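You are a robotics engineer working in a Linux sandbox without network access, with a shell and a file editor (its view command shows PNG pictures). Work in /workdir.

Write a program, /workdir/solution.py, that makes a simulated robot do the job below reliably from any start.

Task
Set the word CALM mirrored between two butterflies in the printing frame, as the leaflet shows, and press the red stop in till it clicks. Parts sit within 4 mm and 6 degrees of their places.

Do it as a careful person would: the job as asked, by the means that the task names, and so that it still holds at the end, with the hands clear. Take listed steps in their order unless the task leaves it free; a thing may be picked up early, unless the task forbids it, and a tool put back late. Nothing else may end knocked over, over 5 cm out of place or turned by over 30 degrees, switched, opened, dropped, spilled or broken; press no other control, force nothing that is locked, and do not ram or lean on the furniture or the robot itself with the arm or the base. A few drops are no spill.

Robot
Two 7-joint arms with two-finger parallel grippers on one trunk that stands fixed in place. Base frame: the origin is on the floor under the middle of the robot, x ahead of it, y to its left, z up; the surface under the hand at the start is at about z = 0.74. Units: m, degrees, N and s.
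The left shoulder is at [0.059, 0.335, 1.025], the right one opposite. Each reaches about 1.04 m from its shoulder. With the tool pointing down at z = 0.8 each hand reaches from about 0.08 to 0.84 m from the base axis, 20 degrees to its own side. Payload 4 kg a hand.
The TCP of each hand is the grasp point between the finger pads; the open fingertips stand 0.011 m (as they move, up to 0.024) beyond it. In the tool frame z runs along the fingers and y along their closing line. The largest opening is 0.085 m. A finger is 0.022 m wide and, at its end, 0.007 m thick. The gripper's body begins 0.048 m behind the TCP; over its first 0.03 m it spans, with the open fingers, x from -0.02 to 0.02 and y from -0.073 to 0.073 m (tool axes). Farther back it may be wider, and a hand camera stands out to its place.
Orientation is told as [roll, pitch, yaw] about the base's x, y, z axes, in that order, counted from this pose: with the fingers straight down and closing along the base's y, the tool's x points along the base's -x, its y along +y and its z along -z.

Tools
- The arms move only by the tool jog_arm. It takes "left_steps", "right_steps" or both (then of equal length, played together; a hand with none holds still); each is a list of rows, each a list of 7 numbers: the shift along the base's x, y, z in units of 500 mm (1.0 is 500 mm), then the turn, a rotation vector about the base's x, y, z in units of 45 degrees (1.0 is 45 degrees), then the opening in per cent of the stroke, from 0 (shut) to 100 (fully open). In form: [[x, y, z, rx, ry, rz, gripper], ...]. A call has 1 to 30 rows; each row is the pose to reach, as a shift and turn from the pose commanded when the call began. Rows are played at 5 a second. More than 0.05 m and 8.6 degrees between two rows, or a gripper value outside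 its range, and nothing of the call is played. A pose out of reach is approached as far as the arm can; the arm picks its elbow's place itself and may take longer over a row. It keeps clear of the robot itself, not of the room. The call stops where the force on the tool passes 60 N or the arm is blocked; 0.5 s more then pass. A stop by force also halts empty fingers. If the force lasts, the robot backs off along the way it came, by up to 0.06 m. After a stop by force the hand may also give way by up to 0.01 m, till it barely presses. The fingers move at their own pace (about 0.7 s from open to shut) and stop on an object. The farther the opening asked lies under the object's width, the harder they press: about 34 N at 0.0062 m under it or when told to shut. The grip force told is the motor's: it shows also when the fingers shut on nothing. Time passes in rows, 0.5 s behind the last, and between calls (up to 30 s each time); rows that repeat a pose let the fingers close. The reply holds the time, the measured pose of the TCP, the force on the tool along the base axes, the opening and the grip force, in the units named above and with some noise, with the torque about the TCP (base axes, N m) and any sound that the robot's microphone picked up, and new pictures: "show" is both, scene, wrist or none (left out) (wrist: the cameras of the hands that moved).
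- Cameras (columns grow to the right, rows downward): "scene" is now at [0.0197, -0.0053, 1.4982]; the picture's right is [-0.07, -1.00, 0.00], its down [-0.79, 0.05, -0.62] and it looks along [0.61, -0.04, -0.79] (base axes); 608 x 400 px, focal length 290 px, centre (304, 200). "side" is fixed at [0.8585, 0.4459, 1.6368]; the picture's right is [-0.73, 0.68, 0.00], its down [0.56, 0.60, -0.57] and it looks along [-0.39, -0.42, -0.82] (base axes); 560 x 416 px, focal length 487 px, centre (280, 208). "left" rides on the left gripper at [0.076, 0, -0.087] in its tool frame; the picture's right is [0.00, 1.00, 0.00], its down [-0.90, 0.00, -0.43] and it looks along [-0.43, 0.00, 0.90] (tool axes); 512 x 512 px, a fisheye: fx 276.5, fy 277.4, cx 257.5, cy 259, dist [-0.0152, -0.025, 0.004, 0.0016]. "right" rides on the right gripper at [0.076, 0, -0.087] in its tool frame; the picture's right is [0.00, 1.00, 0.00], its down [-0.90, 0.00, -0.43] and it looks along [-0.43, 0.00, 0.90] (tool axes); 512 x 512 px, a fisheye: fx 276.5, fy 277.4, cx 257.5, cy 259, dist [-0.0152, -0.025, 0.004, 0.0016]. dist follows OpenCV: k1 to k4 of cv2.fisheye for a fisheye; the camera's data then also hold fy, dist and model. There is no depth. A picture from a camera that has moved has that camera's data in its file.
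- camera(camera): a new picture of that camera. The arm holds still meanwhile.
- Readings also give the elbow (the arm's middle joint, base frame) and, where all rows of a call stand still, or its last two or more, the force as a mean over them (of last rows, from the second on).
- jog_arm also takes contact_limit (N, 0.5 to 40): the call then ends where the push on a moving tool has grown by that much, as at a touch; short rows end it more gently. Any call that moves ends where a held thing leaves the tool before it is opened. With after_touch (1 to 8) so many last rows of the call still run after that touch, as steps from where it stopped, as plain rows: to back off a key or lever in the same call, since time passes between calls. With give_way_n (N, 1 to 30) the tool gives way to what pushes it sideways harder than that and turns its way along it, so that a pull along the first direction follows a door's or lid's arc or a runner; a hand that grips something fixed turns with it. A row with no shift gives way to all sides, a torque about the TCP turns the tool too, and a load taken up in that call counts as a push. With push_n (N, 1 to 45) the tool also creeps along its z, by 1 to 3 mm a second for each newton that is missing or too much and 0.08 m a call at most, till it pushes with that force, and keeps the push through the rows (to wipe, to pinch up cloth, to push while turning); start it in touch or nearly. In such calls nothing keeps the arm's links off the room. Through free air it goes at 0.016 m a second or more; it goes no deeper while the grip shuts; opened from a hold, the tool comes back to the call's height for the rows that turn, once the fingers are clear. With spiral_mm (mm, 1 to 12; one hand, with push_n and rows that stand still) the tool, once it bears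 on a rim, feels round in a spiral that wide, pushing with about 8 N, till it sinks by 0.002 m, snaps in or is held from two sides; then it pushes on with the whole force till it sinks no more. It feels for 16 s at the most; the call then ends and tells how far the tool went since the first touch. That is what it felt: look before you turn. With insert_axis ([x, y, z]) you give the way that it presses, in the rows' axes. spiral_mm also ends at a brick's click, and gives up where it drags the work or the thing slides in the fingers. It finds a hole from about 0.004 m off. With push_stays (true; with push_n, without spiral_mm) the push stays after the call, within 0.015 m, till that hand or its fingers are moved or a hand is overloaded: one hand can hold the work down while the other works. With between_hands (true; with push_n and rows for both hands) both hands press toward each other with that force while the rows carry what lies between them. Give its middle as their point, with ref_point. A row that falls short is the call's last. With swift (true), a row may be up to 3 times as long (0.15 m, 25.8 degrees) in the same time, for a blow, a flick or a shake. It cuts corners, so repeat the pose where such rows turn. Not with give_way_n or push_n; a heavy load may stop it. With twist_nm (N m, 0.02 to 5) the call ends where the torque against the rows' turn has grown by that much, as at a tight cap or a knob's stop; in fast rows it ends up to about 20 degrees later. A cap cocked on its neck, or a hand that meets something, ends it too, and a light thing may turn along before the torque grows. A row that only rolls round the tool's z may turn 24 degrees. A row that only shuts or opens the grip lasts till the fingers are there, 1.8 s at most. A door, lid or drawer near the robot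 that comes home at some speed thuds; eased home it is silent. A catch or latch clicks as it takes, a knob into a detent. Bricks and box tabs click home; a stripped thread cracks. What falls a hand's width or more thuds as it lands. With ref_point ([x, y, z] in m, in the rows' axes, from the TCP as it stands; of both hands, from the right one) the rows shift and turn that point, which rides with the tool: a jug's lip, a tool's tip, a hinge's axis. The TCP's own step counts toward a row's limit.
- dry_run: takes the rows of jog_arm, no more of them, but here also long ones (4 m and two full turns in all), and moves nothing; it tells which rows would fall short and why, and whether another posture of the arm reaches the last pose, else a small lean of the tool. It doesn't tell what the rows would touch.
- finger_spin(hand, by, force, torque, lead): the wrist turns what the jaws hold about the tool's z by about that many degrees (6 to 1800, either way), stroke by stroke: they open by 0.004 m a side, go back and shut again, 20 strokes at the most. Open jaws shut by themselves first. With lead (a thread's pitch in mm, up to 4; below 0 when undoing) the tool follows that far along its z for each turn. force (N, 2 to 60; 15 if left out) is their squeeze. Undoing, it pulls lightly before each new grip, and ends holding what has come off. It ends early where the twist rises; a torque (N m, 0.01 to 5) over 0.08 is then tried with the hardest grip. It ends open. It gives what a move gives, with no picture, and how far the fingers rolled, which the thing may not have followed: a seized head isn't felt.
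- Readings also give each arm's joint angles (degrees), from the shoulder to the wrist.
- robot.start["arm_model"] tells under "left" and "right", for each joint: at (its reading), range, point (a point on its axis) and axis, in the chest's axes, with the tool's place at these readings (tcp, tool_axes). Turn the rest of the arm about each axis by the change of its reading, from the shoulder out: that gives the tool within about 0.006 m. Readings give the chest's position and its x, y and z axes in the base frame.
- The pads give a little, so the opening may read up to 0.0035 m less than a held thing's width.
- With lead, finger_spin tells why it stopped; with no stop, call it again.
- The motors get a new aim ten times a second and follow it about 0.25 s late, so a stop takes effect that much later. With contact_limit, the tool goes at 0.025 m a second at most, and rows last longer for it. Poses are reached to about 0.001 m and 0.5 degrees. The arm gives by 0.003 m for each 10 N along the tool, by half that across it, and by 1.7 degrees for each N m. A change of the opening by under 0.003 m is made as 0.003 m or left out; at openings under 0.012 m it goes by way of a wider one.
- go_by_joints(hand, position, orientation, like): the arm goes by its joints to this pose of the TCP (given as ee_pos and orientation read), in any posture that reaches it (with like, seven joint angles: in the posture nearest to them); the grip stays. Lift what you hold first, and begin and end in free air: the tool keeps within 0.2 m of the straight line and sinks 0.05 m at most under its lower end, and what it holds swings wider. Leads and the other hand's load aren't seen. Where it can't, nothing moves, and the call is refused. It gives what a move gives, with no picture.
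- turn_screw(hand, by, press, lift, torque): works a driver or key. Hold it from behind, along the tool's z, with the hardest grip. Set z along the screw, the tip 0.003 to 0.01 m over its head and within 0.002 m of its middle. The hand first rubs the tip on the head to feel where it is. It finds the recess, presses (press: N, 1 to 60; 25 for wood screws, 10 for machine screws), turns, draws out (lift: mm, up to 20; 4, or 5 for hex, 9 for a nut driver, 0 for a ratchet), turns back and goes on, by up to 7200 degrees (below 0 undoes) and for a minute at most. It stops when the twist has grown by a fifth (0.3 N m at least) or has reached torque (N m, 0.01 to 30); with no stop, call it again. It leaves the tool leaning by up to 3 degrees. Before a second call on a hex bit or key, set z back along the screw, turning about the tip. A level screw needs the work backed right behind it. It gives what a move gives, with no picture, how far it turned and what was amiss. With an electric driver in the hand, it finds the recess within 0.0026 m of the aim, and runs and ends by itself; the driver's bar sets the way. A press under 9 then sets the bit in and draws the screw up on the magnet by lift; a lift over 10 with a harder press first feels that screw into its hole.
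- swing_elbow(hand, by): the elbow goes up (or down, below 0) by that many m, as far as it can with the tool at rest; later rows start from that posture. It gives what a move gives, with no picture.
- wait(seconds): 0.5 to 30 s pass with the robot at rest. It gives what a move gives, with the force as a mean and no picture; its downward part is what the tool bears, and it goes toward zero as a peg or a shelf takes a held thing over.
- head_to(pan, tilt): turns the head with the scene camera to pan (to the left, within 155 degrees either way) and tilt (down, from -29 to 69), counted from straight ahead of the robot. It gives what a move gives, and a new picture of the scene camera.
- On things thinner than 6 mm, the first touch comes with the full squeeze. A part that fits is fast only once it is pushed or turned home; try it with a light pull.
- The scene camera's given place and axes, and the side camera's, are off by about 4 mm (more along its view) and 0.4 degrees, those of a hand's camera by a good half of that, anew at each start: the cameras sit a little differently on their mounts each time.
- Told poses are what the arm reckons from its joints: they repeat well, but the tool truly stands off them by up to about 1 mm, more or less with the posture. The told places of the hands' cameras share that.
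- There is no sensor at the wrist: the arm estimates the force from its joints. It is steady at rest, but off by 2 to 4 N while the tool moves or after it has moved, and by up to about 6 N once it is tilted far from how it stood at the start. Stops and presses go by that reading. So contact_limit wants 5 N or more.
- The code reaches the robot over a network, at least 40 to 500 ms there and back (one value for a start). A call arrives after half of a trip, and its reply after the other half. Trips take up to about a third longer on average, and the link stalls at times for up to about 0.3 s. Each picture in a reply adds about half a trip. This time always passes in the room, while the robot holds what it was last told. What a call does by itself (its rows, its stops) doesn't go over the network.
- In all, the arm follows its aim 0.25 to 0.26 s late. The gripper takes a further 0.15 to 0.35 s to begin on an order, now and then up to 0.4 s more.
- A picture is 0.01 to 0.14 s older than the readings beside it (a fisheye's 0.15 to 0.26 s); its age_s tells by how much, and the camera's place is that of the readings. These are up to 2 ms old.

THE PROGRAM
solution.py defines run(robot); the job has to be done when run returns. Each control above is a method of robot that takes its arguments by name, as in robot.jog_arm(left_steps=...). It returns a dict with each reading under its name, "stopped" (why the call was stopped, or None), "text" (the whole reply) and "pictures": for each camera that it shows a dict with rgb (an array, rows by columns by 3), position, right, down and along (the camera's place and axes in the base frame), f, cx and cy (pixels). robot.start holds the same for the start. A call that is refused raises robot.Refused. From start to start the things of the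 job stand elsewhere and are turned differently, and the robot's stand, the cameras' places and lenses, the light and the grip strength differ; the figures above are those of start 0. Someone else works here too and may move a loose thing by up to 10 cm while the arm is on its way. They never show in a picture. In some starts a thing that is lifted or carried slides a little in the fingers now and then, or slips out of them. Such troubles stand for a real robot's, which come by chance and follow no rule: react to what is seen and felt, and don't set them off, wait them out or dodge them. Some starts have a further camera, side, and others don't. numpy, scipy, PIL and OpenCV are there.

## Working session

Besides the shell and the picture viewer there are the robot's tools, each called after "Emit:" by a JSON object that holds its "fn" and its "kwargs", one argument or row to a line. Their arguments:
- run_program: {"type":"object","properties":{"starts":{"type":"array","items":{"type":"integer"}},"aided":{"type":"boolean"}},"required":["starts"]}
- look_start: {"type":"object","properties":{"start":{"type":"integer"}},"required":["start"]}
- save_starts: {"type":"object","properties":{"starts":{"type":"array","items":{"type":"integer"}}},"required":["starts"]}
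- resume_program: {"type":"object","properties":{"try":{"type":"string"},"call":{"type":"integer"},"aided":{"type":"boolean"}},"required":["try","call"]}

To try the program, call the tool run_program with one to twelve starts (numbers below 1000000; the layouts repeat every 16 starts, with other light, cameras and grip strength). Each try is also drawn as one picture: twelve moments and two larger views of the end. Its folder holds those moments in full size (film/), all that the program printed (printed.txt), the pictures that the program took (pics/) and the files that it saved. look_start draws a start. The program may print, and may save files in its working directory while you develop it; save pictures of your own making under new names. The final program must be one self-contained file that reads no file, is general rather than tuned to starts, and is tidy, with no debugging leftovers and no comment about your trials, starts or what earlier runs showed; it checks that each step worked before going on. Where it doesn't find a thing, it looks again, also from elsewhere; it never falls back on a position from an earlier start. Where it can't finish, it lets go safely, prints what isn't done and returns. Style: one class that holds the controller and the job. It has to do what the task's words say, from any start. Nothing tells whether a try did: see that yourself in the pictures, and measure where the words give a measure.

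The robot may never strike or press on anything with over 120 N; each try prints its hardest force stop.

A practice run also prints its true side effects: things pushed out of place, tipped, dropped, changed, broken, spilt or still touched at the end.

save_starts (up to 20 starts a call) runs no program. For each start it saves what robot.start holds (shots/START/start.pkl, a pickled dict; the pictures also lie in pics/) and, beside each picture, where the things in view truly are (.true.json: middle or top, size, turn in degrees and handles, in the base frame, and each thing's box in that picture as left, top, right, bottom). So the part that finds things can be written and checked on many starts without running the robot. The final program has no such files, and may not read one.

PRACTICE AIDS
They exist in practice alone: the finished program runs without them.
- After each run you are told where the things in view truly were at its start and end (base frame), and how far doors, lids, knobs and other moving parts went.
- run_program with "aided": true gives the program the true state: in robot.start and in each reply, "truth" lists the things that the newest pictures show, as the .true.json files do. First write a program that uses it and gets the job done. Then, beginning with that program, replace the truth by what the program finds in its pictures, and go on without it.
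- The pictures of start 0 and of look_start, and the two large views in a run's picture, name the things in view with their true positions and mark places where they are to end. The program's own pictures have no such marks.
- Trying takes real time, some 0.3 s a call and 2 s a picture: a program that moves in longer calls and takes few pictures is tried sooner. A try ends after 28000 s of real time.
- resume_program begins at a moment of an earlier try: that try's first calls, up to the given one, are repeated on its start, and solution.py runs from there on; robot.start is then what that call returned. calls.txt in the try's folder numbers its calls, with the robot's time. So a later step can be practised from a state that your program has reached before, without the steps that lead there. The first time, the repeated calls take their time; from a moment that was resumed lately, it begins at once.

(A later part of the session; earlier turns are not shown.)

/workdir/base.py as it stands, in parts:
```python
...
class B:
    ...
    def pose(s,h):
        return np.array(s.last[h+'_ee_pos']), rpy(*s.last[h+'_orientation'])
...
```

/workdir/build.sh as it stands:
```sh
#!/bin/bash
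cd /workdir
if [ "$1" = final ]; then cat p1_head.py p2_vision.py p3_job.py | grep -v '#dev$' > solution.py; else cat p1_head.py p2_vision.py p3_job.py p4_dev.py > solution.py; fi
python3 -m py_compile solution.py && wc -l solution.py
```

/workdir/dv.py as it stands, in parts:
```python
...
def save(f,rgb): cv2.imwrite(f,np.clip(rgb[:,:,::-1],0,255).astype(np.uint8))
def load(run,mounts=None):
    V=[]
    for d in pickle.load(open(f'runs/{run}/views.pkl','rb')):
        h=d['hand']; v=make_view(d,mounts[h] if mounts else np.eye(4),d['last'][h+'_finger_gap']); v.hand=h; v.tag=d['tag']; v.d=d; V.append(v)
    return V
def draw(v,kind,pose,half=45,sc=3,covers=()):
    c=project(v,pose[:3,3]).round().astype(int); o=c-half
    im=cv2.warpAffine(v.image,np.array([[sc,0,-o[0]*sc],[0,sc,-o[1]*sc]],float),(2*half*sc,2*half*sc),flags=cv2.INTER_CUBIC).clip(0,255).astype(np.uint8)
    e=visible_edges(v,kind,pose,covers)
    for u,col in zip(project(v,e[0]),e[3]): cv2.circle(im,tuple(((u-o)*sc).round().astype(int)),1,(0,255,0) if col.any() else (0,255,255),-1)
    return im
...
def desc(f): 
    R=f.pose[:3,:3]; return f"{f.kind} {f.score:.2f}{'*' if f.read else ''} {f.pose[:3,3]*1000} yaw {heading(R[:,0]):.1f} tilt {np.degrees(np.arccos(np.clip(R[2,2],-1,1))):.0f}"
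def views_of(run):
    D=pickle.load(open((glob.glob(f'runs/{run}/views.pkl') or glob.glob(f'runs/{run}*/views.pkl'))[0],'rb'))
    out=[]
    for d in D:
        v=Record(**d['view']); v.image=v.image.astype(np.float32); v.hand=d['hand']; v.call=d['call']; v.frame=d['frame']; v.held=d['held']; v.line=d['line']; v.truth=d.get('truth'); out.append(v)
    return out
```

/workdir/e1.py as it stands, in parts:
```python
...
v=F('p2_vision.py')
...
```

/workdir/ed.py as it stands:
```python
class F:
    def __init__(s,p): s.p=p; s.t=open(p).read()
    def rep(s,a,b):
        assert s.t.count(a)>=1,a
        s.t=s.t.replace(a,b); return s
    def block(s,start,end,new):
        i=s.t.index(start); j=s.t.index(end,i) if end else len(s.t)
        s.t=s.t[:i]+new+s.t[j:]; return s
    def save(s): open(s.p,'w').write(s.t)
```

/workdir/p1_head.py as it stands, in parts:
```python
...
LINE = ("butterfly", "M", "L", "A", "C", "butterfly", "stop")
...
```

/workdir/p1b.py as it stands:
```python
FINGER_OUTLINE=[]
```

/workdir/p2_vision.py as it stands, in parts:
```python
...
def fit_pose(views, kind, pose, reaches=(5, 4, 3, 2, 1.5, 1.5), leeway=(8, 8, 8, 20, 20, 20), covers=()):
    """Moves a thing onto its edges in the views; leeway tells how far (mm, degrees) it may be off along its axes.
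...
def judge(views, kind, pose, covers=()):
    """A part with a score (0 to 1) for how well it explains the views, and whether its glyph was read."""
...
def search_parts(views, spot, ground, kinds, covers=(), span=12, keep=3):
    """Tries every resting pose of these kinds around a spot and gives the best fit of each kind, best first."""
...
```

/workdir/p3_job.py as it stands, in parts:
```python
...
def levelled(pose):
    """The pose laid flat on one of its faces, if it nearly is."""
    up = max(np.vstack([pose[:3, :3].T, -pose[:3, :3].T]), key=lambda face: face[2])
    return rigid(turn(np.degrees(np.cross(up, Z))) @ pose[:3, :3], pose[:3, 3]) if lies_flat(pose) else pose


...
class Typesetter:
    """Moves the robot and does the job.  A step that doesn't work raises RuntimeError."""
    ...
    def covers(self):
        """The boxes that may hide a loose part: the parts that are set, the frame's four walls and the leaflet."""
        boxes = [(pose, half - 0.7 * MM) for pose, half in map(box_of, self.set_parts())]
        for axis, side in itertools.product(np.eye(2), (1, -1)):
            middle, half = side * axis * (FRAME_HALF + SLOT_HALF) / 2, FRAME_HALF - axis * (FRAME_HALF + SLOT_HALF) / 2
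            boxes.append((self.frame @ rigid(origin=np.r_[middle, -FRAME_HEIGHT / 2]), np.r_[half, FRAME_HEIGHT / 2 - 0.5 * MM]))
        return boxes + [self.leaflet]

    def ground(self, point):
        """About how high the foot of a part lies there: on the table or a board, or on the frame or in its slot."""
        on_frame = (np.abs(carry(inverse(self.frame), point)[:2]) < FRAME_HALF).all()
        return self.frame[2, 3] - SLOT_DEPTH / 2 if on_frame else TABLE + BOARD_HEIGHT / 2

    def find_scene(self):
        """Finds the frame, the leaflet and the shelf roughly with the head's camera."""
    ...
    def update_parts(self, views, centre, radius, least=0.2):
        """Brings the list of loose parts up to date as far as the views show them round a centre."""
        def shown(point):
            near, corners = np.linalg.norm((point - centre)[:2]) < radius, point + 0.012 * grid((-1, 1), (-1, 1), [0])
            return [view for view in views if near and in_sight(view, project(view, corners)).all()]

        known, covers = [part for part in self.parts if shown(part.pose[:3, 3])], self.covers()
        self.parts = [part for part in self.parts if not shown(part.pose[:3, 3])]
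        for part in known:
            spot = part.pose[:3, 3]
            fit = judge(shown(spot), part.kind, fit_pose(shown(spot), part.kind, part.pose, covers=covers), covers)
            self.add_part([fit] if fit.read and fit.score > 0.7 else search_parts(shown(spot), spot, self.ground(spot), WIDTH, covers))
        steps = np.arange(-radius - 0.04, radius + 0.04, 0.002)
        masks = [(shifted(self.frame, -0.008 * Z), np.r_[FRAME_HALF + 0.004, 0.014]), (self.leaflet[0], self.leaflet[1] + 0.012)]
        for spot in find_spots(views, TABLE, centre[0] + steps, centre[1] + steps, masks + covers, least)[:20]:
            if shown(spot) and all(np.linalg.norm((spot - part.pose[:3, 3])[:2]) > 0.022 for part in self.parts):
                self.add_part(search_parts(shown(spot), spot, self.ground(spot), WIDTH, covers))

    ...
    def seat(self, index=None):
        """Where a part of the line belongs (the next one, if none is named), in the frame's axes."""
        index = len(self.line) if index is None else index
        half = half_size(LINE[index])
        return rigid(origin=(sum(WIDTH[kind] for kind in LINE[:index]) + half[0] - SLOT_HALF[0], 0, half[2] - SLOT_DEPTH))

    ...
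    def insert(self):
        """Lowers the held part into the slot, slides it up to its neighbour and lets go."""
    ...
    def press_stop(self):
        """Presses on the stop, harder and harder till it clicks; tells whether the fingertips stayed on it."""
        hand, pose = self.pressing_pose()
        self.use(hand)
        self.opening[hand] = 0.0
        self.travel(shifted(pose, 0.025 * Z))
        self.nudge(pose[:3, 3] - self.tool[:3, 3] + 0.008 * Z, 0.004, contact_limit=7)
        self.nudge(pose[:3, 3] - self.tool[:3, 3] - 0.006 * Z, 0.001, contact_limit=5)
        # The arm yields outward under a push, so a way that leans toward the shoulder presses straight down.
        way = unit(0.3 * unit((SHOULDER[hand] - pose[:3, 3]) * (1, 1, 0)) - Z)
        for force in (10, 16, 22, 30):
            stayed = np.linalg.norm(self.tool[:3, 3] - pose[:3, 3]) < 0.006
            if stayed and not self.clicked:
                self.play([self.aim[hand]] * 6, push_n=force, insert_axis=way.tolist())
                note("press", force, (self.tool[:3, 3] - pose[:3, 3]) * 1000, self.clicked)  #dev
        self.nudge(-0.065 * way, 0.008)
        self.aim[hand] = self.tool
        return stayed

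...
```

View /workdir/v/a.png

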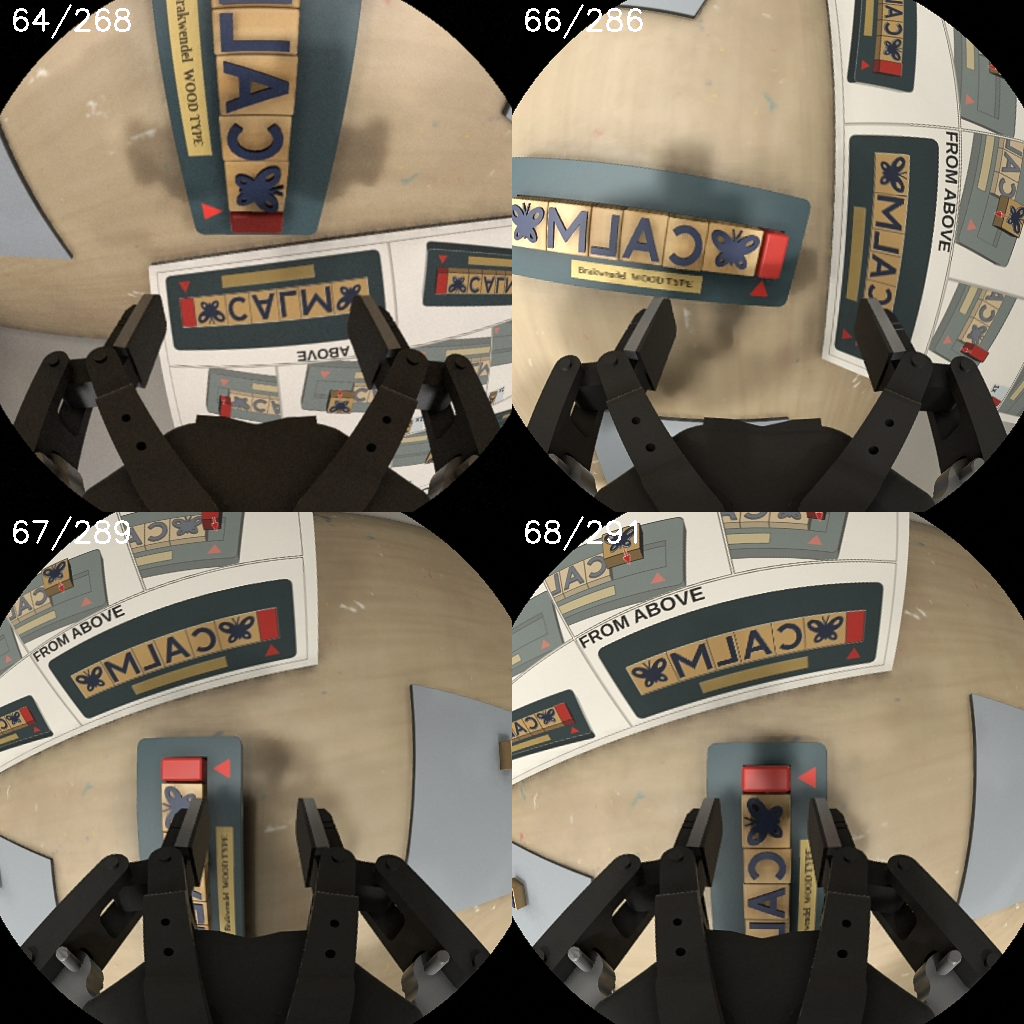

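```bash
cd /workdir && grep -h "push_n': 30" runs/02[3-5]*/log.txt | sed "s/'insert_axis[^}]*}//" | cut -c1-560; grep -h "found" runs/025_start111/log.txt | sed -n '/^\[286/p' | cut -c1-250; grep -h "stops so far" runs/025*/log.txt | sed 's/.*stops so far/stops so far/' | cut -c1-60 | sort | uniq -c
```

```text
[306 588s]    . r 6 {'push_n': 30,  [632.8 -14.1 796.8] [ -1.5   0.3 145.5] F [-1.8 -1.  32.3] gap 0.0 q [ 55  14  64 -70] E [ 0.4  -0.19  1.23]  
[287 536s]    . r 6 {'push_n': 30,  [530.5 -57.5 796.9] [   0.5    0.6 -115.6] F [-2.4 -0.8 31.7] gap 0.0 q [85  0 48 34] E [ 0.33 -0.18  1.31]  
[282 558s]    . r 6 {'push_n': 30,  [551.7   4.5 796.6] [  1.2   0.1 -81. ] F [ 1.2 -2.8 31.9] gap 0.0 q [72 23 57 49] E [ 0.38 -0.2   1.27]  
[286 570s]    . r 6 {'push_n': 30,  [ 635.7 -154.5  796.3] [  -0.2    0.8 -176.3] F [ 1.5 -0.5 31.7] gap 0.0 q [ 70  10  56 -20] E [ 0.39 -0.27  1.28]  
[299 610s]    . r 6 {'push_n': 30,  [551.7   4.8 796.7] [  1.4   0.2 -81.1] F [-2.3 -2.4 32.5] gap 0.0 q [73 21 56 51] E [ 0.37 -0.2   1.27]  
[345 598s]    . r 6 {'push_n': 30,  [ 593.3 -138.8  796.3] [  1.   -0.3 -45.8] F [ 0.2 -0.6 31.5] gap 0.0 q [79 36 57 89] E [ 0.4  -0.33  1.27]  
[292 495s]    . r 6 {'push_n': 30,  [633.9 -14.6 796.6] [ -1.2   0.3 145.9] F [-0.8 -1.3 31.3] gap 0.0 q [ 55 -10  64 -58] E [ 0.37 -0.14  1.24]  
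[292 571s]    . r 6 {'push_n': 30,  [ 634.5 -155.6  796.8] [  -0.2    0.7 -176.3] F [-3.5 -1.3 32.5] gap 0.0 q [ 70  12  56 -21] E [ 0.39 -0.27  1.27]  
[278 519s]    . r 6 {'push_n': 30,  [793.1 -17.8 800. ] [-19.3 -12.2  80.2] F [-0.8 -0.1  1.3] gap 0.0 q [  45  -10   47 -120] E [ 0.41 -0.16  1.2 ] stopped in row 6 (right hand): the arm was blocked (hand on something outside); the commanded pose is now the measured one stops so far: 1 | stopped in row 6 (right hand): the arm was blocked (hand on something outside); the commanded pose is now the measured one
[343 663s]    . r 6 {'push_n': 30,  [793.5 -15.1 799.9] [-18.8 -12.   80.6] F [ 0.  -0.8  2.7] gap 0.0 q [  44  -10   48 -120] E [ 0.41 -0.16  1.19] stopped in row 6 (right hand): the arm was blocked (hand on something outside); the commanded pose is now the measured one stops so far: 2 | stopped in row 6 (right hand): the arm was blocked (hand on something outside); the commanded pose is now the measured one
[286 539s]   found ['stop 0.63* [788.43 -20.55 767.12] yaw 165.4 tilt 107', 'A 0.39 [780.48 -18.02 766.46] yaw -105.3 tilt 82']
[286 539s]   found ['L 0.31 [773.68 -71.35 753.44] yaw -27.0 tilt 96', 'P 0.22 [753.88 -71.53 758.84] yaw 96.7 tilt 90']
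[286 539s]   found ['C 0.46 [869.5  -64.57 752.89] yaw -99.0 tilt 22', 'butterfly 0.41 [868.1  -86.34 757.1 ] yaw -96.9 tilt 167']
[286 539s]   found ['L 0.55 [868.82   2.97 750.  ] yaw -177.0 tilt 26', 'C 0.46 [866.15   3.89 753.81] yaw 88.7 tilt 20']
[286 539s]   found ['L 0.50 [867.47 -53.06 747.95] yaw -175.5 tilt 10', 'A 0.38 [852.02 -27.71 748.29] yaw -139.9 tilt 26']
     47 stops so far: 1
      1 stops so far: 1 | stopped in row 10 (right hand): the force 
      1 stops so far: 1 | stopped in row 14 (right hand): the force 
      1 stops so far: 1 | stopped in row 6 (right hand): the arm was
      1 stops so far: 1 | stopped in row 8 (right hand): the force o
     73 stops so far: 2
      1 stops so far: 2 | stopped in row 14 (right hand): the force 
      2 stops so far: 2 | stopped in row 15 (right hand): the force 
      1 stops so far: 2 | stopped in row 16 (right hand): the force 
      1 stops so far: 2 | stopped in row 6 (right hand): the arm was
```

```bash
cd /workdir && cat dv.py | head -40; cat > t44.py <<'E'
from dv import *
def note(*a): pass
exec(open('p3_job.py').read())
D=pickle.load(open('runs/025_start111/views.pkl','rb'))
V=views_of('025_start111')
S=pickle.load(open('shots/15/start.pkl','rb'))
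job=Typesetter(Record(start=S,head_to=lambda **k:S)); job.find_scene()
job.frame=D[65]['frame']; job.line=list(LINE[:6])
vs=[v if hasattr(v,'pose') else v['view'] for v in (V[65],V[66])]
cov=job.covers()
p=job.frame@job.seat()
f=judge(vs,'stop',fit_pose(vs,'stop',p,covers=cov),cov); print(f.score,f.read,f.pose.round(3))
for g in search_parts(vs,p[:3,3],job.ground(p[:3,3]),['stop'],cov): print(g.score,g.pose.round(3))
E
python3 t44.py
```

```text
import pickle,json,glob,time
exec(open('p1_head.py').read()); 
if 'FINGER_OUTLINE' not in globals(): exec(open('p1b.py').read())
exec(compile(open('p2_vision.py').read(),'p2_vision.py','exec'))
np.set_printoptions(precision=2,suppress=True,linewidth=200)
def truth(s):
    th={}
    for f in glob.glob(f'shots/{s%16}/pics/*.true.json'):
        for t in json.load(open(f))['things']: th[(t['name'],tuple(t['centre']))]=t
    return list(th.values())
def kind_of(n): return 'butterfly' if n[0]=='b' else 'stop' if n[0]=='e' else n[7].upper() if n.startswith('letter') else n
def save(f,rgb): cv2.imwrite(f,np.clip(rgb[:,:,::-1],0,255).astype(np.uint8))
def load(run,mounts=None):
    V=[]
    for d in pickle.load(open(f'runs/{run}/views.pkl','rb')):
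        h=d['hand']; v=make_view(d,mounts[h] if mounts else np.eye(4),d['last'][h+'_finger_gap']); v.hand=h; v.tag=d['tag']; v.d=d; V.append(v)
    return V
def draw(v,kind,pose,half=45,sc=3,covers=()):
    c=project(v,pose[:3,3]).round().astype(int); o=c-half
    im=cv2.warpAffine(v.image,np.array([[sc,0,-o[0]*sc],[0,sc,-o[1]*sc]],float),(2*half*sc,2*half*sc),flags=cv2.INTER_CUBIC).clip(0,255).astype(np.uint8)
    e=visible_edges(v,kind,pose,covers)
    for u,col in zip(project(v,e[0]),e[3]): cv2.circle(im,tuple(((u-o)*sc).round().astype(int)),1,(0,255,0) if col.any() else (0,255,255),-1)
    return im
def loadcal(run):
    D=pickle.load(open(f'runs/{run}/views.pkl','rb'))
    ms={h:fit_mount([make_view(d) for d in D if d['hand']==h and d['last'][h+'_finger_gap']>0.084][:4])[0] for h in {d['hand'] for d in D}}
    return load(run,ms)
def desc(f): 
    R=f.pose[:3,:3]; return f"{f.kind} {f.score:.2f}{'*' if f.read else ''} {f.pose[:3,3]*1000} yaw {heading(R[:,0]):.1f} tilt {np.degrees(np.arccos(np.clip(R[2,2],-1,1))):.0f}"
def views_of(run):
    D=pickle.load(open((glob.glob(f'runs/{run}/views.pkl') or glob.glob(f'runs/{run}*/views.pkl'))[0],'rb'))
    out=[]
    for d in D:
        v=Record(**d['view']); v.image=v.image.astype(np.float32); v.hand=d['hand']; v.call=d['call']; v.frame=d['frame']; v.held=d['held']; v.line=d['line']; v.truth=d.get('truth'); out.append(v)
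    return out
0.6084219132164821 True [[ 0.91  0.16 -0.38  0.8 ]
 [-0.16  0.99  0.03 -0.02]
 [ 0.38  0.03  0.92  0.76]
 [ 0.    0.    0.    1.  ]]
0.6076147871229902 [[-0.29 -0.24 -0.93  0.79]
 [ 0.03 -0.97  0.24 -0.02]
 [-0.96  0.04  0.29  0.77]
 [ 0.    0.    0.    1.  ]]
```

```bash
cd /workdir && cat >> t44.py <<'E'
f2=judge(vs,'stop',fit_pose(vs,'stop',p,leeway=(3,.5,.5,.5,.5,.5),covers=cov),cov); print(desc(f2))
rows=[]
for pose in (p,f.pose):
    rows.append(np.hstack([draw(V[i],'stop',pose,half=35,sc=4,covers=cov) for i in (64,65,66,68)]))
raw=np.hstack([draw(V[i],'stop',p,half=35,sc=4,covers=[(p,np.ones(3))]) for i in (64,65,66,68)])
save('v/a.png',np.vstack([raw]+rows))
E
python3 t44.py | tail -1
```

```text
stop 0.76* [792.26 -21.51 761.81] yaw -11.9 tilt 0
```

View /workdir/v/a.png

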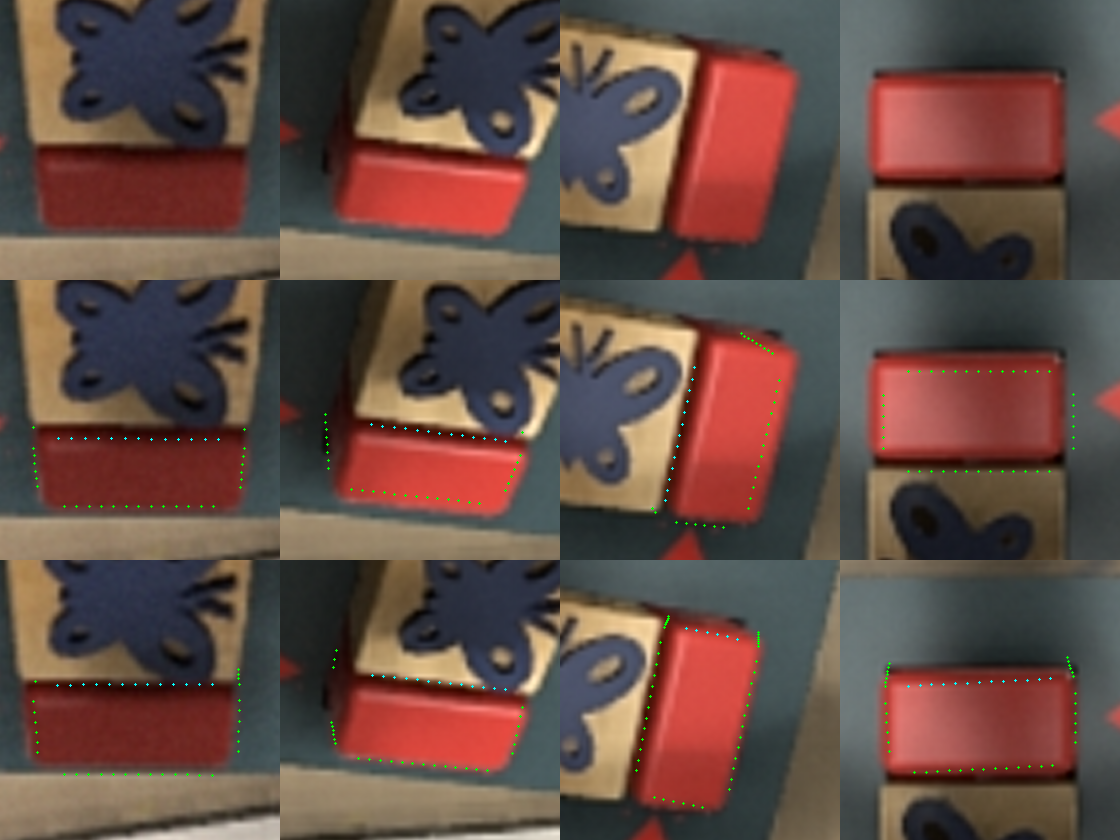

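```bash
cd /workdir && cat > /tmp/e.py <<'E'
import sys; sys.path.insert(0,'/workdir')
from ed import F
f=F('/workdir/p3_job.py')
f.rep('''            fit = judge(shown(spot), part.kind, fit_pose(shown(spot), part.kind, part.pose, covers=covers), covers)
''','''            poses = [fit_pose(shown(spot), part.kind, levelled(part.pose), leeway=(8, 8, 8) + turns, covers=covers)
                     for turns in ((20, 20, 20), (0.5, 0.5, 0.5))]
            fit = max((judge(shown(spot), part.kind, pose, covers) for pose in poses), key=lambda fit: fit.score)
''')
f.rep('(10, 16, 22, 30)','(10, 16, 21, 26)')
f.save()
E
python3 /tmp/e.py && ./build.sh
```

```text
1502 solution.py
```

Emit:
{"fn": "run_program", "kwargs": {
  "starts": [112,113,114,115,118,124,127,134,140,117,120,143]
}}

```text
start 112: the program ran to its end; ended at 702 s after 378 calls; force stops 0; side effects: none; picture: runs/028_start112/film.png
truly, at the start (base frame, m): printing frame middle [0.607, -0.094, 0.75], turned 155.0 degrees; butterfly ornament middle [0.694, 0.245, 0.757], turned -172.0 degrees; letter m block middle [0.507, 0.182, 0.758], turned 4.0 degrees; letter l block middle [0.556, -0.239, 0.758], turned -32.0 degrees; letter a block middle [0.551, 0.386, 0.757], turned 3.0 degrees; letter c block middle [0.485, -0.283, 0.758], turned -1.0 degrees; butterfly ornament middle [0.602, -0.432, 0.758], turned -114.0 degrees; end stop middle [0.531, -0.431, 0.754], turned 57.0 degrees; type board middle [0.581, 0.267, 0.743], turned -96.0 degrees; letter e block middle [0.633, 0.281, 0.758], turned -101.0 degrees; sorts board middle [0.589, -0.339, 0.743], turned -93.0 degrees; letter p block middle [0.642, -0.368, 0.758], turned -89.0 degrees; wood type leaflet middle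 [0.876, -0.065, 0.873], turned -87.0 degrees
truly, at the end (base frame, m): printing frame middle [0.608, -0.094, 0.75], turned 155.0 degrees; butterfly ornament middle [0.555, -0.068, 0.762], turned 155.0 degrees; letter m block middle [0.648, -0.113, 0.762], turned 155.0 degrees; letter l block middle [0.625, -0.102, 0.762], turned 155.0 degrees; letter a block middle [0.604, -0.092, 0.762], turned 155.0 degrees; letter c block middle [0.581, -0.081, 0.762], turned 155.0 degrees; butterfly ornament middle [0.678, -0.127, 0.762], turned 155.0 degrees; end stop middle [0.53, -0.057, 0.762], turned -25.0 degrees; sorts board middle [0.589, -0.339, 0.743], turned -93.0 degrees; type board middle [0.581, 0.267, 0.743], turned -96.0 degrees; letter p block middle [0.642, -0.368, 0.758], turned -89.0 degrees; letter e block middle [0.633, 0.281, 0.758], turned -101.0 degrees
Trying again: the stop doesn't click this way up.
The line is set and the stop has clicked.
time [701.5, 378] cpu 37

start 113: the program ran to its end; ended at 529 s after 283 calls; force stops 0; side effects: none; picture: runs/028_start113/film.png
truly, at the start (base frame, m): printing frame middle [0.674, -0.058, 0.75], turned 131.0 degrees; butterfly ornament middle [0.755, 0.245, 0.752], turned 83.0 degrees; letter m block middle [0.6, 0.344, 0.752], turned 155.0 degrees; letter l block middle [0.573, -0.4, 0.758], turned 117.0 degrees; letter a block middle [0.522, 0.247, 0.758], turned 100.0 degrees; letter c block middle [0.748, -0.368, 0.756], turned 136.0 degrees; butterfly ornament middle [0.522, -0.453, 0.756], turned 79.0 degrees; end stop middle [0.652, -0.47, 0.754], turned -97.0 degrees; type board middle [0.613, 0.2, 0.743], turned -95.0 degrees; letter e block middle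 [0.665, 0.215, 0.758], turned -100.0 degrees; sorts board middle [0.63, -0.354, 0.743], turned -101.0 degrees; letter p block middle [0.68, -0.389, 0.758], turned -97.0 degrees; wood type leaflet middle [0.899, -0.032, 0.873], turned -92.0 degrees
truly, at the end (base frame, m): printing frame middle [0.674, -0.059, 0.75], turned 131.0 degrees; butterfly ornament middle [0.725, -0.117, 0.762], turned 131.0 degrees; letter m block middle [0.704, -0.093, 0.762], turned 131.0 degrees; letter l block middle [0.687, -0.073, 0.762], turned 131.0 degrees; letter a block middle [0.671, -0.055, 0.762], turned 131.0 degrees; letter c block middle [0.655, -0.036, 0.762], turned 131.0 degrees; butterfly ornament middle [0.635, -0.015, 0.762], turned 131.0 degrees; end stop middle [0.617, 0.006, 0.762], turned -49.0 degrees; sorts board middle [0.63, -0.354, 0.743], turned -101.0 degrees; type board middle [0.613, 0.2, 0.743], turned -95.0 degrees; letter p block middle [0.68, -0.389, 0.758], turned -97.0 degrees; letter e block middle [0.665, 0.215, 0.758], turned -100.0 degrees
The line is set and the stop has clicked.
time [529.2, 283] cpu 34

start 114: the program ran to its end; ended at 791 s after 363 calls; force stops 0; side effects: none; picture: runs/028_start114/film.png
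truly, at the start (base frame, m): printing frame middle [0.602, -0.124, 0.75], turned -10.0 degrees; butterfly ornament middle [0.602, 0.159, 0.758], turned -146.0 degrees; letter m block middle [0.635, 0.253, 0.758], turned -118.0 degrees; letter l block middle [0.478, -0.446, 0.758], turned 100.0 degrees; letter a block middle [0.495, 0.138, 0.758], turned -99.0 degrees; letter c block middle [0.501, -0.329, 0.758], turned 46.0 degrees; butterfly ornament middle [0.712, -0.365, 0.752], turned 87.0 degrees; end stop middle [0.548, -0.489, 0.754], turned -69.0 degrees; type board middle [0.574, 0.203, 0.743], turned -116.0 degrees; letter e block middle [0.628, 0.199, 0.758], turned -121.0 degrees; sorts board middle [0.569, -0.428, 0.743], turned -94.0 degrees
truly, at the end (base frame, m): printing frame middle [0.602, -0.124, 0.75], turned -10.0 degrees; butterfly ornament middle [0.526, -0.111, 0.762], turned -10.0 degrees; letter m block middle [0.558, -0.117, 0.762], turned -10.0 degrees; letter l block middle [0.583, -0.121, 0.762], turned -10.0 degrees; letter a block middle [0.606, -0.125, 0.762], turned -10.0 degrees; letter c block middle [0.631, -0.129, 0.762], turned -10.0 degrees; butterfly ornament middle [0.66, -0.134, 0.762], turned -10.0 degrees; end stop middle [0.686, -0.139, 0.762], turned -10.0 degrees; sorts board middle [0.569, -0.428, 0.743], turned -94.0 degrees; letter p block middle [0.622, -0.457, 0.758], turned -90.0 degrees; type board middle [0.574, 0.203, 0.743], turned -116.0 degrees; letter e block middle [0.628, 0.199, 0.758], turned -121.0 degrees
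Trying again: the stop doesn't click this way up.
The line is set and the stop has clicked.
time [791.2, 363] cpu 46

start 115: the program ran to its end; ended at 1410 s after 756 calls; force stops 0; side effects: none; picture: runs/028_start115/film.png
truly, at the start (base frame, m): printing frame middle [0.657, 0.018, 0.75], turned -2.0 degrees; butterfly ornament middle [0.619, 0.201, 0.758], turned 56.0 degrees; letter m block middle [0.652, 0.359, 0.758], turned -103.0 degrees; letter l block middle [0.76, -0.27, 0.758], turned 166.0 degrees; letter a block middle [0.712, 0.166, 0.758], turned 103.0 degrees; letter c block middle [0.59, -0.379, 0.758], turned -34.0 degrees; butterfly ornament middle [0.583, -0.253, 0.758], turned 12.0 degrees; end stop middle [0.631, -0.44, 0.757], turned -89.0 degrees; type board middle [0.697, 0.25, 0.743], turned -95.0 degrees; letter e block middle [0.748, 0.265, 0.758], turned -100.0 degrees; sorts board middle [0.679, -0.358, 0.743], turned -89.0 degrees; letter p block middle [0.735, -0.382, 0.758], turned -85.0 degrees
truly, at the end (base frame, m): printing frame middle [0.656, 0.019, 0.75], turned -2.0 degrees; butterfly ornament middle [0.579, 0.021, 0.762], turned -2.0 degrees; letter m block middle [0.611, 0.02, 0.762], turned -2.0 degrees; letter l block middle [0.637, 0.019, 0.762], turned -2.0 degrees; letter a block middle [0.66, 0.018, 0.762], turned -2.0 degrees; letter c block middle [0.686, 0.018, 0.762], turned -2.0 degrees; butterfly ornament middle [0.715, 0.017, 0.762], turned -2.0 degrees; end stop middle [0.742, 0.016, 0.762], turned -2.0 degrees; sorts board middle [0.679, -0.358, 0.743], turned -89.0 degrees; type board middle [0.697, 0.25, 0.743], turned -95.0 degrees; letter p block middle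 [0.735, -0.382, 0.758], turned -85.0 degrees
Trying again: the butterfly slipped out of the fingers.
Trying again: the M slipped out of the fingers.
Trying again: the butterfly slipped out of the fingers.
Trying again: the stop doesn't click this way up.
Trying again: the stop doesn't click this way up.
Trying again: the stop slipped out of the fingers.
Trying again: the stop doesn't click this way up.
Trying again: the stop slipped out of the fingers.
Trying again: the stop doesn't click this way up.
The line is set and the stop has clicked.
time [1409.9, 756] cpu 89

start 118: the program ran to its end; ended at 630 s after 353 calls; force stops 0; side effects: none; picture: runs/028_start118/film.png
truly, at the start (base frame, m): printing frame middle [0.608, -0.191, 0.75], turned 133.0 degrees; butterfly ornament middle [0.705, 0.022, 0.758], turned 139.0 degrees; letter m block middle [0.591, 0.151, 0.758], turned -110.0 degrees; letter l block middle [0.557, -0.351, 0.756], turned -12.0 degrees; letter a block middle [0.533, 0.231, 0.758], turned 179.0 degrees; letter c block middle [0.575, -0.453, 0.758], turned -7.0 degrees; butterfly ornament middle [0.683, -0.552, 0.758], turned 139.0 degrees; end stop middle [0.608, -0.563, 0.754], turned -164.0 degrees; type board middle [0.628, 0.118, 0.743], turned -92.0 degrees; letter e block middle [0.679, 0.136, 0.758], turned -97.0 degrees; sorts board middle [0.642, -0.47, 0.743], turned -90.0 degrees; letter p block middle [0.697, -0.495, 0.758], turned -86.0 degrees; wood type leaflet middle [0.903, -0.078, 0.873], turned -94.0 degrees
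truly, at the end (base frame, m): printing frame middle [0.608, -0.191, 0.75], turned 133.0 degrees; butterfly ornament middle [0.568, -0.148, 0.762], turned 133.0 degrees; letter m block middle [0.639, -0.223, 0.762], turned 133.0 degrees; letter l block middle [0.621, -0.205, 0.762], turned 133.0 degrees; letter a block middle [0.605, -0.188, 0.762], turned 133.0 degrees; letter c block middle [0.588, -0.169, 0.762], turned 133.0 degrees; butterfly ornament middle [0.662, -0.247, 0.762], turned 133.0 degrees; end stop middle [0.549, -0.129, 0.762], turned -47.0 degrees; sorts board middle [0.642, -0.47, 0.743], turned -90.0 degrees; letter p block middle [0.697, -0.495, 0.758], turned -86.0 degrees; type board middle [0.628, 0.118, 0.743], turned -92.0 degrees; letter e block middle [0.679, 0.136, 0.758], turned -97.0 degrees
Trying again: the butterfly isn't where it was.
The line is set and the stop has clicked.
time [630.0, 353] cpu 34

start 124: the program ran to its end; ended at 694 s after 384 calls; force stops 0; side effects: none; picture: runs/028_start124/film.png
truly, at the start (base frame, m): printing frame middle [0.615, -0.192, 0.75], turned -143.0 degrees; butterfly ornament middle [0.678, 0.221, 0.758], turned 92.0 degrees; letter m block middle [0.63, 0.097, 0.758], turned -176.0 degrees; letter l block middle [0.676, -0.367, 0.758], turned 141.0 degrees; letter a block middle [0.614, 0.041, 0.758], turned -5.0 degrees; letter c block middle [0.527, -0.499, 0.752], turned 173.0 degrees; butterfly ornament middle [0.544, -0.392, 0.755], turned -161.0 degrees; end stop middle [0.625, -0.566, 0.752], turned -107.0 degrees; type board middle [0.63, 0.134, 0.743], turned -90.0 degrees; letter e block middle [0.681, 0.154, 0.758], turned -95.0 degrees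; sorts board middle [0.664, -0.446, 0.743], turned -92.0 degrees
truly, at the end (base frame, m): printing frame middle [0.615, -0.192, 0.75], turned -143.0 degrees; butterfly ornament middle [0.568, -0.227, 0.762], turned -143.0 degrees; letter m block middle [0.651, -0.164, 0.762], turned -143.0 degrees; letter l block middle [0.63, -0.18, 0.762], turned -143.0 degrees; letter a block middle [0.612, -0.194, 0.762], turned -143.0 degrees; letter c block middle [0.591, -0.209, 0.762], turned -143.0 degrees; butterfly ornament middle [0.677, -0.145, 0.762], turned -143.0 degrees; end stop middle [0.547, -0.243, 0.762], turned 37.0 degrees; sorts board middle [0.664, -0.446, 0.743], turned -92.0 degrees; type board middle [0.63, 0.134, 0.743], turned -90.0 degrees; letter p block middle [0.718, -0.472, 0.758], turned -88.0 degrees; letter e block middle [0.681, 0.154, 0.758], turned -95.0 degrees
Trying again: the L slipped out of the fingers.
The line is set and the stop has clicked.
time [693.7, 384] cpu 57

start 127: the program ran to its end; ended at 512 s after 291 calls; force stops 0; side effects: none; picture: runs/028_start127/film.png
truly, at the start (base frame, m): printing frame middle [0.708, -0.005, 0.75], turned -12.0 degrees; butterfly ornament middle [0.653, 0.241, 0.758], turned -37.0 degrees; letter m block middle [0.747, 0.336, 0.758], turned 67.0 degrees; letter l block middle [0.625, -0.205, 0.758], turned -133.0 degrees; letter a block middle [0.749, 0.216, 0.758], turned -97.0 degrees; letter c block middle [0.776, -0.217, 0.758], turned -40.0 degrees; butterfly ornament middle [0.574, -0.326, 0.758], turned -156.0 degrees; end stop middle [0.577, -0.403, 0.748], turned -19.0 degrees; type board middle [0.666, 0.288, 0.743], turned -108.0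 degrees; letter e block middle [0.72, 0.292, 0.758], turned -113.0 degrees; sorts board middle [0.693, -0.301, 0.743], turned -105.0 degrees; letter p block middle [0.739, -0.34, 0.758], turned -101.0 degrees
truly, at the end (base frame, m): printing frame middle [0.708, -0.005, 0.75], turned -12.0 degrees; butterfly ornament middle [0.632, 0.011, 0.762], turned -12.0 degrees; letter m block middle [0.664, 0.004, 0.762], turned -12.0 degrees; letter l block middle [0.689, -0.001, 0.762], turned -12.0 degrees; letter a block middle [0.712, -0.006, 0.762], turned -12.0 degrees; letter c block middle [0.737, -0.012, 0.762], turned -12.0 degrees; butterfly ornament middle [0.765, -0.018, 0.762], turned -12.0 degrees; end stop middle [0.792, -0.023, 0.762], turned 168.0 degrees; type board middle [0.666, 0.288, 0.743], turned -108.0 degrees; sorts board middle [0.693, -0.301, 0.743], turned -105.0 degrees; letter e block middle [0.72, 0.292, 0.758], turned -113.0 degrees; letter p block middle [0.739, -0.34, 0.758], turned -101.0 degrees
Trying again: the stop slipped out of the fingers.
The line is set and the stop has clicked.
time [512.4, 291] cpu 30

start 134: the program ran to its end; ended at 626 s after 350 calls; force stops 0; side effects: none; picture: runs/028_start134/film.png
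truly, at the start (base frame, m): printing frame middle [0.608, -0.191, 0.75], turned 133.0 degrees; butterfly ornament middle [0.705, 0.022, 0.758], turned 139.0 degrees; letter m block middle [0.591, 0.151, 0.758], turned -110.0 degrees; letter l block middle [0.557, -0.351, 0.756], turned -12.0 degrees; letter a block middle [0.533, 0.231, 0.758], turned 179.0 degrees; letter c block middle [0.575, -0.453, 0.758], turned -7.0 degrees; butterfly ornament middle [0.683, -0.552, 0.758], turned 139.0 degrees; end stop middle [0.608, -0.563, 0.754], turned -164.0 degrees; type board middle [0.628, 0.118, 0.743], turned -92.0 degrees; letter e block middle [0.679, 0.136, 0.758], turned -97.0 degrees; sorts board middle [0.642, -0.47, 0.743], turned -90.0 degrees; letter p block middle [0.697, -0.495, 0.758], turned -86.0 degrees
truly, at the end (base frame, m): printing frame middle [0.609, -0.191, 0.75], turned 133.0 degrees; butterfly ornament middle [0.568, -0.149, 0.762], turned 133.0 degrees; letter m block middle [0.639, -0.224, 0.762], turned 133.0 degrees; letter l block middle [0.622, -0.205, 0.762], turned 133.0 degrees; letter a block middle [0.605, -0.188, 0.762], turned 133.0 degrees; letter c block middle [0.588, -0.169, 0.762], turned 133.0 degrees; butterfly ornament middle [0.662, -0.247, 0.762], turned 133.0 degrees; end stop middle [0.55, -0.129, 0.762], turned -47.0 degrees; sorts board middle [0.642, -0.47, 0.743], turned -90.0 degrees; letter p block middle [0.697, -0.495, 0.758], turned -86.0 degrees; type board middle [0.628, 0.118, 0.743], turned -92.0 degrees; letter e block middle [0.679, 0.136, 0.758], turned -97.0 degrees
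Trying again: the butterfly isn't where it was.
The line is set and the stop has clicked.
time [625.9, 350] cpu 30

start 140: the program ran to its end; ended at 863 s after 403 calls; force stops 0; side effects: none; picture: runs/028_start140/film.png
truly, at the start (base frame, m): printing frame middle [0.615, -0.192, 0.75], turned -143.0 degrees; butterfly ornament middle [0.678, 0.221, 0.758], turned 92.0 degrees; letter m block middle [0.63, 0.097, 0.758], turned -176.0 degrees; letter l block middle [0.676, -0.367, 0.758], turned 141.0 degrees; letter a block middle [0.614, 0.041, 0.758], turned -5.0 degrees; letter c block middle [0.527, -0.499, 0.752], turned 173.0 degrees; butterfly ornament middle [0.544, -0.392, 0.755], turned -161.0 degrees; end stop middle [0.625, -0.566, 0.752], turned -107.0 degrees; type board middle [0.63, 0.134, 0.743], turned -90.0 degrees; letter e block middle [0.681, 0.154, 0.758], turned -95.0 degrees; sorts board middle [0.664, -0.446, 0.743], turned -92.0 degrees; letter p block middle [0.718, -0.472, 0.758], turned -88.0 degrees
truly, at the end (base frame, m): printing frame middle [0.616, -0.191, 0.75], turned -143.0 degrees; butterfly ornament middle [0.569, -0.227, 0.762], turned -143.0 degrees; letter m block middle [0.652, -0.165, 0.762], turned -143.0 degrees; letter l block middle [0.631, -0.18, 0.762], turned -143.0 degrees; letter a block middle [0.612, -0.194, 0.762], turned -143.0 degrees; letter c block middle [0.592, -0.209, 0.762], turned -143.0 degrees; butterfly ornament middle [0.678, -0.145, 0.762], turned -143.0 degrees; end stop middle [0.547, -0.243, 0.762], turned 37.0 degrees; sorts board middle [0.664, -0.446, 0.743], turned -92.0 degrees; type board middle [0.63, 0.134, 0.743], turned -90.0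 degrees; letter p block middle [0.718, -0.472, 0.758], turned -88.0 degrees; letter e block middle [0.681, 0.154, 0.758], turned -95.0 degrees
Trying again: the M slipped out of the fingers.
Trying again: the butterfly slipped out of the fingers.
The line is set and the stop has clicked.
time [862.6, 403] cpu 63

start 117: the program ran to its end; ended at 674 s after 332 calls; force stops 0; side effects: none; picture: runs/028_start117/film.png
truly, at the start (base frame, m): printing frame middle [0.705, -0.173, 0.75], turned 27.0 degrees; butterfly ornament middle [0.605, 0.123, 0.758], turned -84.0 degrees; letter m block middle [0.699, 0.18, 0.758], turned 156.0 degrees; letter l block middle [0.767, -0.526, 0.758], turned 139.0 degrees; letter a block middle [0.593, 0.202, 0.758], turned -130.0 degrees; letter c block middle [0.675, -0.481, 0.758], turned 8.0 degrees; butterfly ornament middle [0.627, -0.437, 0.758], turned -166.0 degrees; end stop middle [0.653, -0.58, 0.754], turned -55.0 degrees; type board middle [0.667, 0.111, 0.743], turned -97.0 degrees; letter e block middle [0.72, 0.125, 0.758], turned -102.0 degrees; sorts board middle [0.687, -0.458, 0.743], turned -71.0 degrees
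truly, at the end (base frame, m): printing frame middle [0.705, -0.173, 0.75], turned 27.0 degrees; butterfly ornament middle [0.758, -0.146, 0.762], turned 27.0 degrees; letter m block middle [0.665, -0.193, 0.762], turned 27.0 degrees; letter l block middle [0.688, -0.181, 0.762], turned 27.0 degrees; letter a block middle [0.709, -0.171, 0.762], turned 27.0 degrees; letter c block middle [0.732, -0.159, 0.762], turned 27.0 degrees; butterfly ornament middle [0.637, -0.208, 0.762], turned 27.0 degrees; end stop middle [0.782, -0.135, 0.762], turned -153.0 degrees; sorts board middle [0.687, -0.458, 0.743], turned -71.0 degrees
The line is set and the stop has clicked.
time [673.6, 332] cpu 33

start 120: the program ran to its end; ended at 934 s after 526 calls; force stops 0; side effects: none; picture: runs/028_start120/film.png
truly, at the start (base frame, m): printing frame middle [0.655, -0.079, 0.75], turned -136.0 degrees; butterfly ornament middle [0.679, 0.166, 0.758], turned -156.0 degrees; letter m block middle [0.574, 0.39, 0.757], turned 45.0 degrees; letter l block middle [0.524, -0.379, 0.755], turned 34.0 degrees; letter a block middle [0.638, 0.395, 0.755], turned 99.0 degrees; letter c block middle [0.544, -0.308, 0.758], turned 107.0 degrees; butterfly ornament middle [0.718, -0.312, 0.758], turned 170.0 degrees; end stop middle [0.633, -0.41, 0.754], turned 22.0 degrees; sorts board middle [0.644, -0.33, 0.743], turned -91.0 degrees; letter p block middle [0.699, -0.356, 0.758], turned -87.0 degrees; type board middle [0.629, 0.272, 0.743], turned -94.0 degrees; letter e block middle [0.68, 0.288, 0.758], turned -99.0 degrees; wood type leaflet middle [0.877, 0.053, 0.873], turned -89.0 degrees
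truly, at the end (base frame, m): printing frame middle [0.655, -0.079, 0.75], turned -136.0 degrees; butterfly ornament middle [0.71, -0.025, 0.762], turned -136.0 degrees; letter m block middle [0.687, -0.048, 0.762], turned -136.0 degrees; letter l block middle [0.669, -0.066, 0.762], turned -136.0 degrees; letter a block middle [0.652, -0.082, 0.762], turned -136.0 degrees; letter c block middle [0.633, -0.1, 0.762], turned -136.0 degrees; butterfly ornament middle [0.423, 0.034, 0.752], turned -150.0 degrees; end stop middle [0.594, -0.139, 0.762], turned 44.0 degrees; type board middle [0.629, 0.272, 0.743], turned -94.0 degrees; sorts board middle [0.644, -0.33, 0.743], turned -91.0 degrees; letter e block middle [0.68, 0.288, 0.758], turned -99.0 degrees; letter p block middle [0.699, -0.355, 0.758], turned -88.0 degrees
Trying again: the butterfly isn't where it was.
Trying again: the stop doesn't click this way up.
Not done: the butterfly doesn't sit in its place. Still to be set: nothing.
time [934.2, 526] cpu 49

start 143: the program ran to its end; ended at 1043 s after 450 calls; force stops 0; side effects: none; picture: runs/028_start143/film.png
truly, at the start (base frame, m): printing frame middle [0.708, -0.005, 0.75], turned -12.0 degrees; butterfly ornament middle [0.653, 0.241, 0.758], turned -37.0 degrees; letter m block middle [0.747, 0.336, 0.758], turned 67.0 degrees; letter l block middle [0.625, -0.205, 0.758], turned -133.0 degrees; letter a block middle [0.749, 0.216, 0.758], turned -97.0 degrees; letter c block middle [0.776, -0.217, 0.758], turned -40.0 degrees; butterfly ornament middle [0.574, -0.326, 0.758], turned -156.0 degrees; end stop middle [0.577, -0.403, 0.748], turned -19.0 degrees; type board middle [0.666, 0.288, 0.743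], turned -108.0 degrees; letter e block middle [0.72, 0.292, 0.758], turned -113.0 degrees; sorts board middle [0.693, -0.301, 0.743], turned -105.0 degrees
truly, at the end (base frame, m): printing frame middle [0.707, -0.005, 0.75], turned -12.0 degrees; butterfly ornament middle [0.632, 0.011, 0.762], turned -12.0 degrees; letter m block middle [0.664, 0.004, 0.762], turned -12.0 degrees; letter l block middle [0.688, -0.002, 0.762], turned -12.0 degrees; letter a block middle [0.712, -0.006, 0.762], turned -12.0 degrees; letter c block middle [0.736, -0.012, 0.762], turned -12.0 degrees; butterfly ornament middle [0.765, -0.018, 0.762], turned -12.0 degrees; end stop middle [0.791, -0.023, 0.762], turned 168.0 degrees; type board middle [0.666, 0.288, 0.743], turned -108.0 degrees; sorts board middle [0.693, -0.301, 0.743], turned -105.0 degrees; letter e block middle [0.72, 0.292, 0.758], turned -113.0 degrees; letter p block middle [0.739, -0.34, 0.758], turned -101.0 degrees
Trying again: the stop slipped out of the fingers.
Trying again: the stop slipped out of the fingers.
Trying again: the stop doesn't click this way up.
Trying again: the stop isn't where it was.
The line is set and the stop has clicked.
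time [1042.4, 450] cpu 51
```

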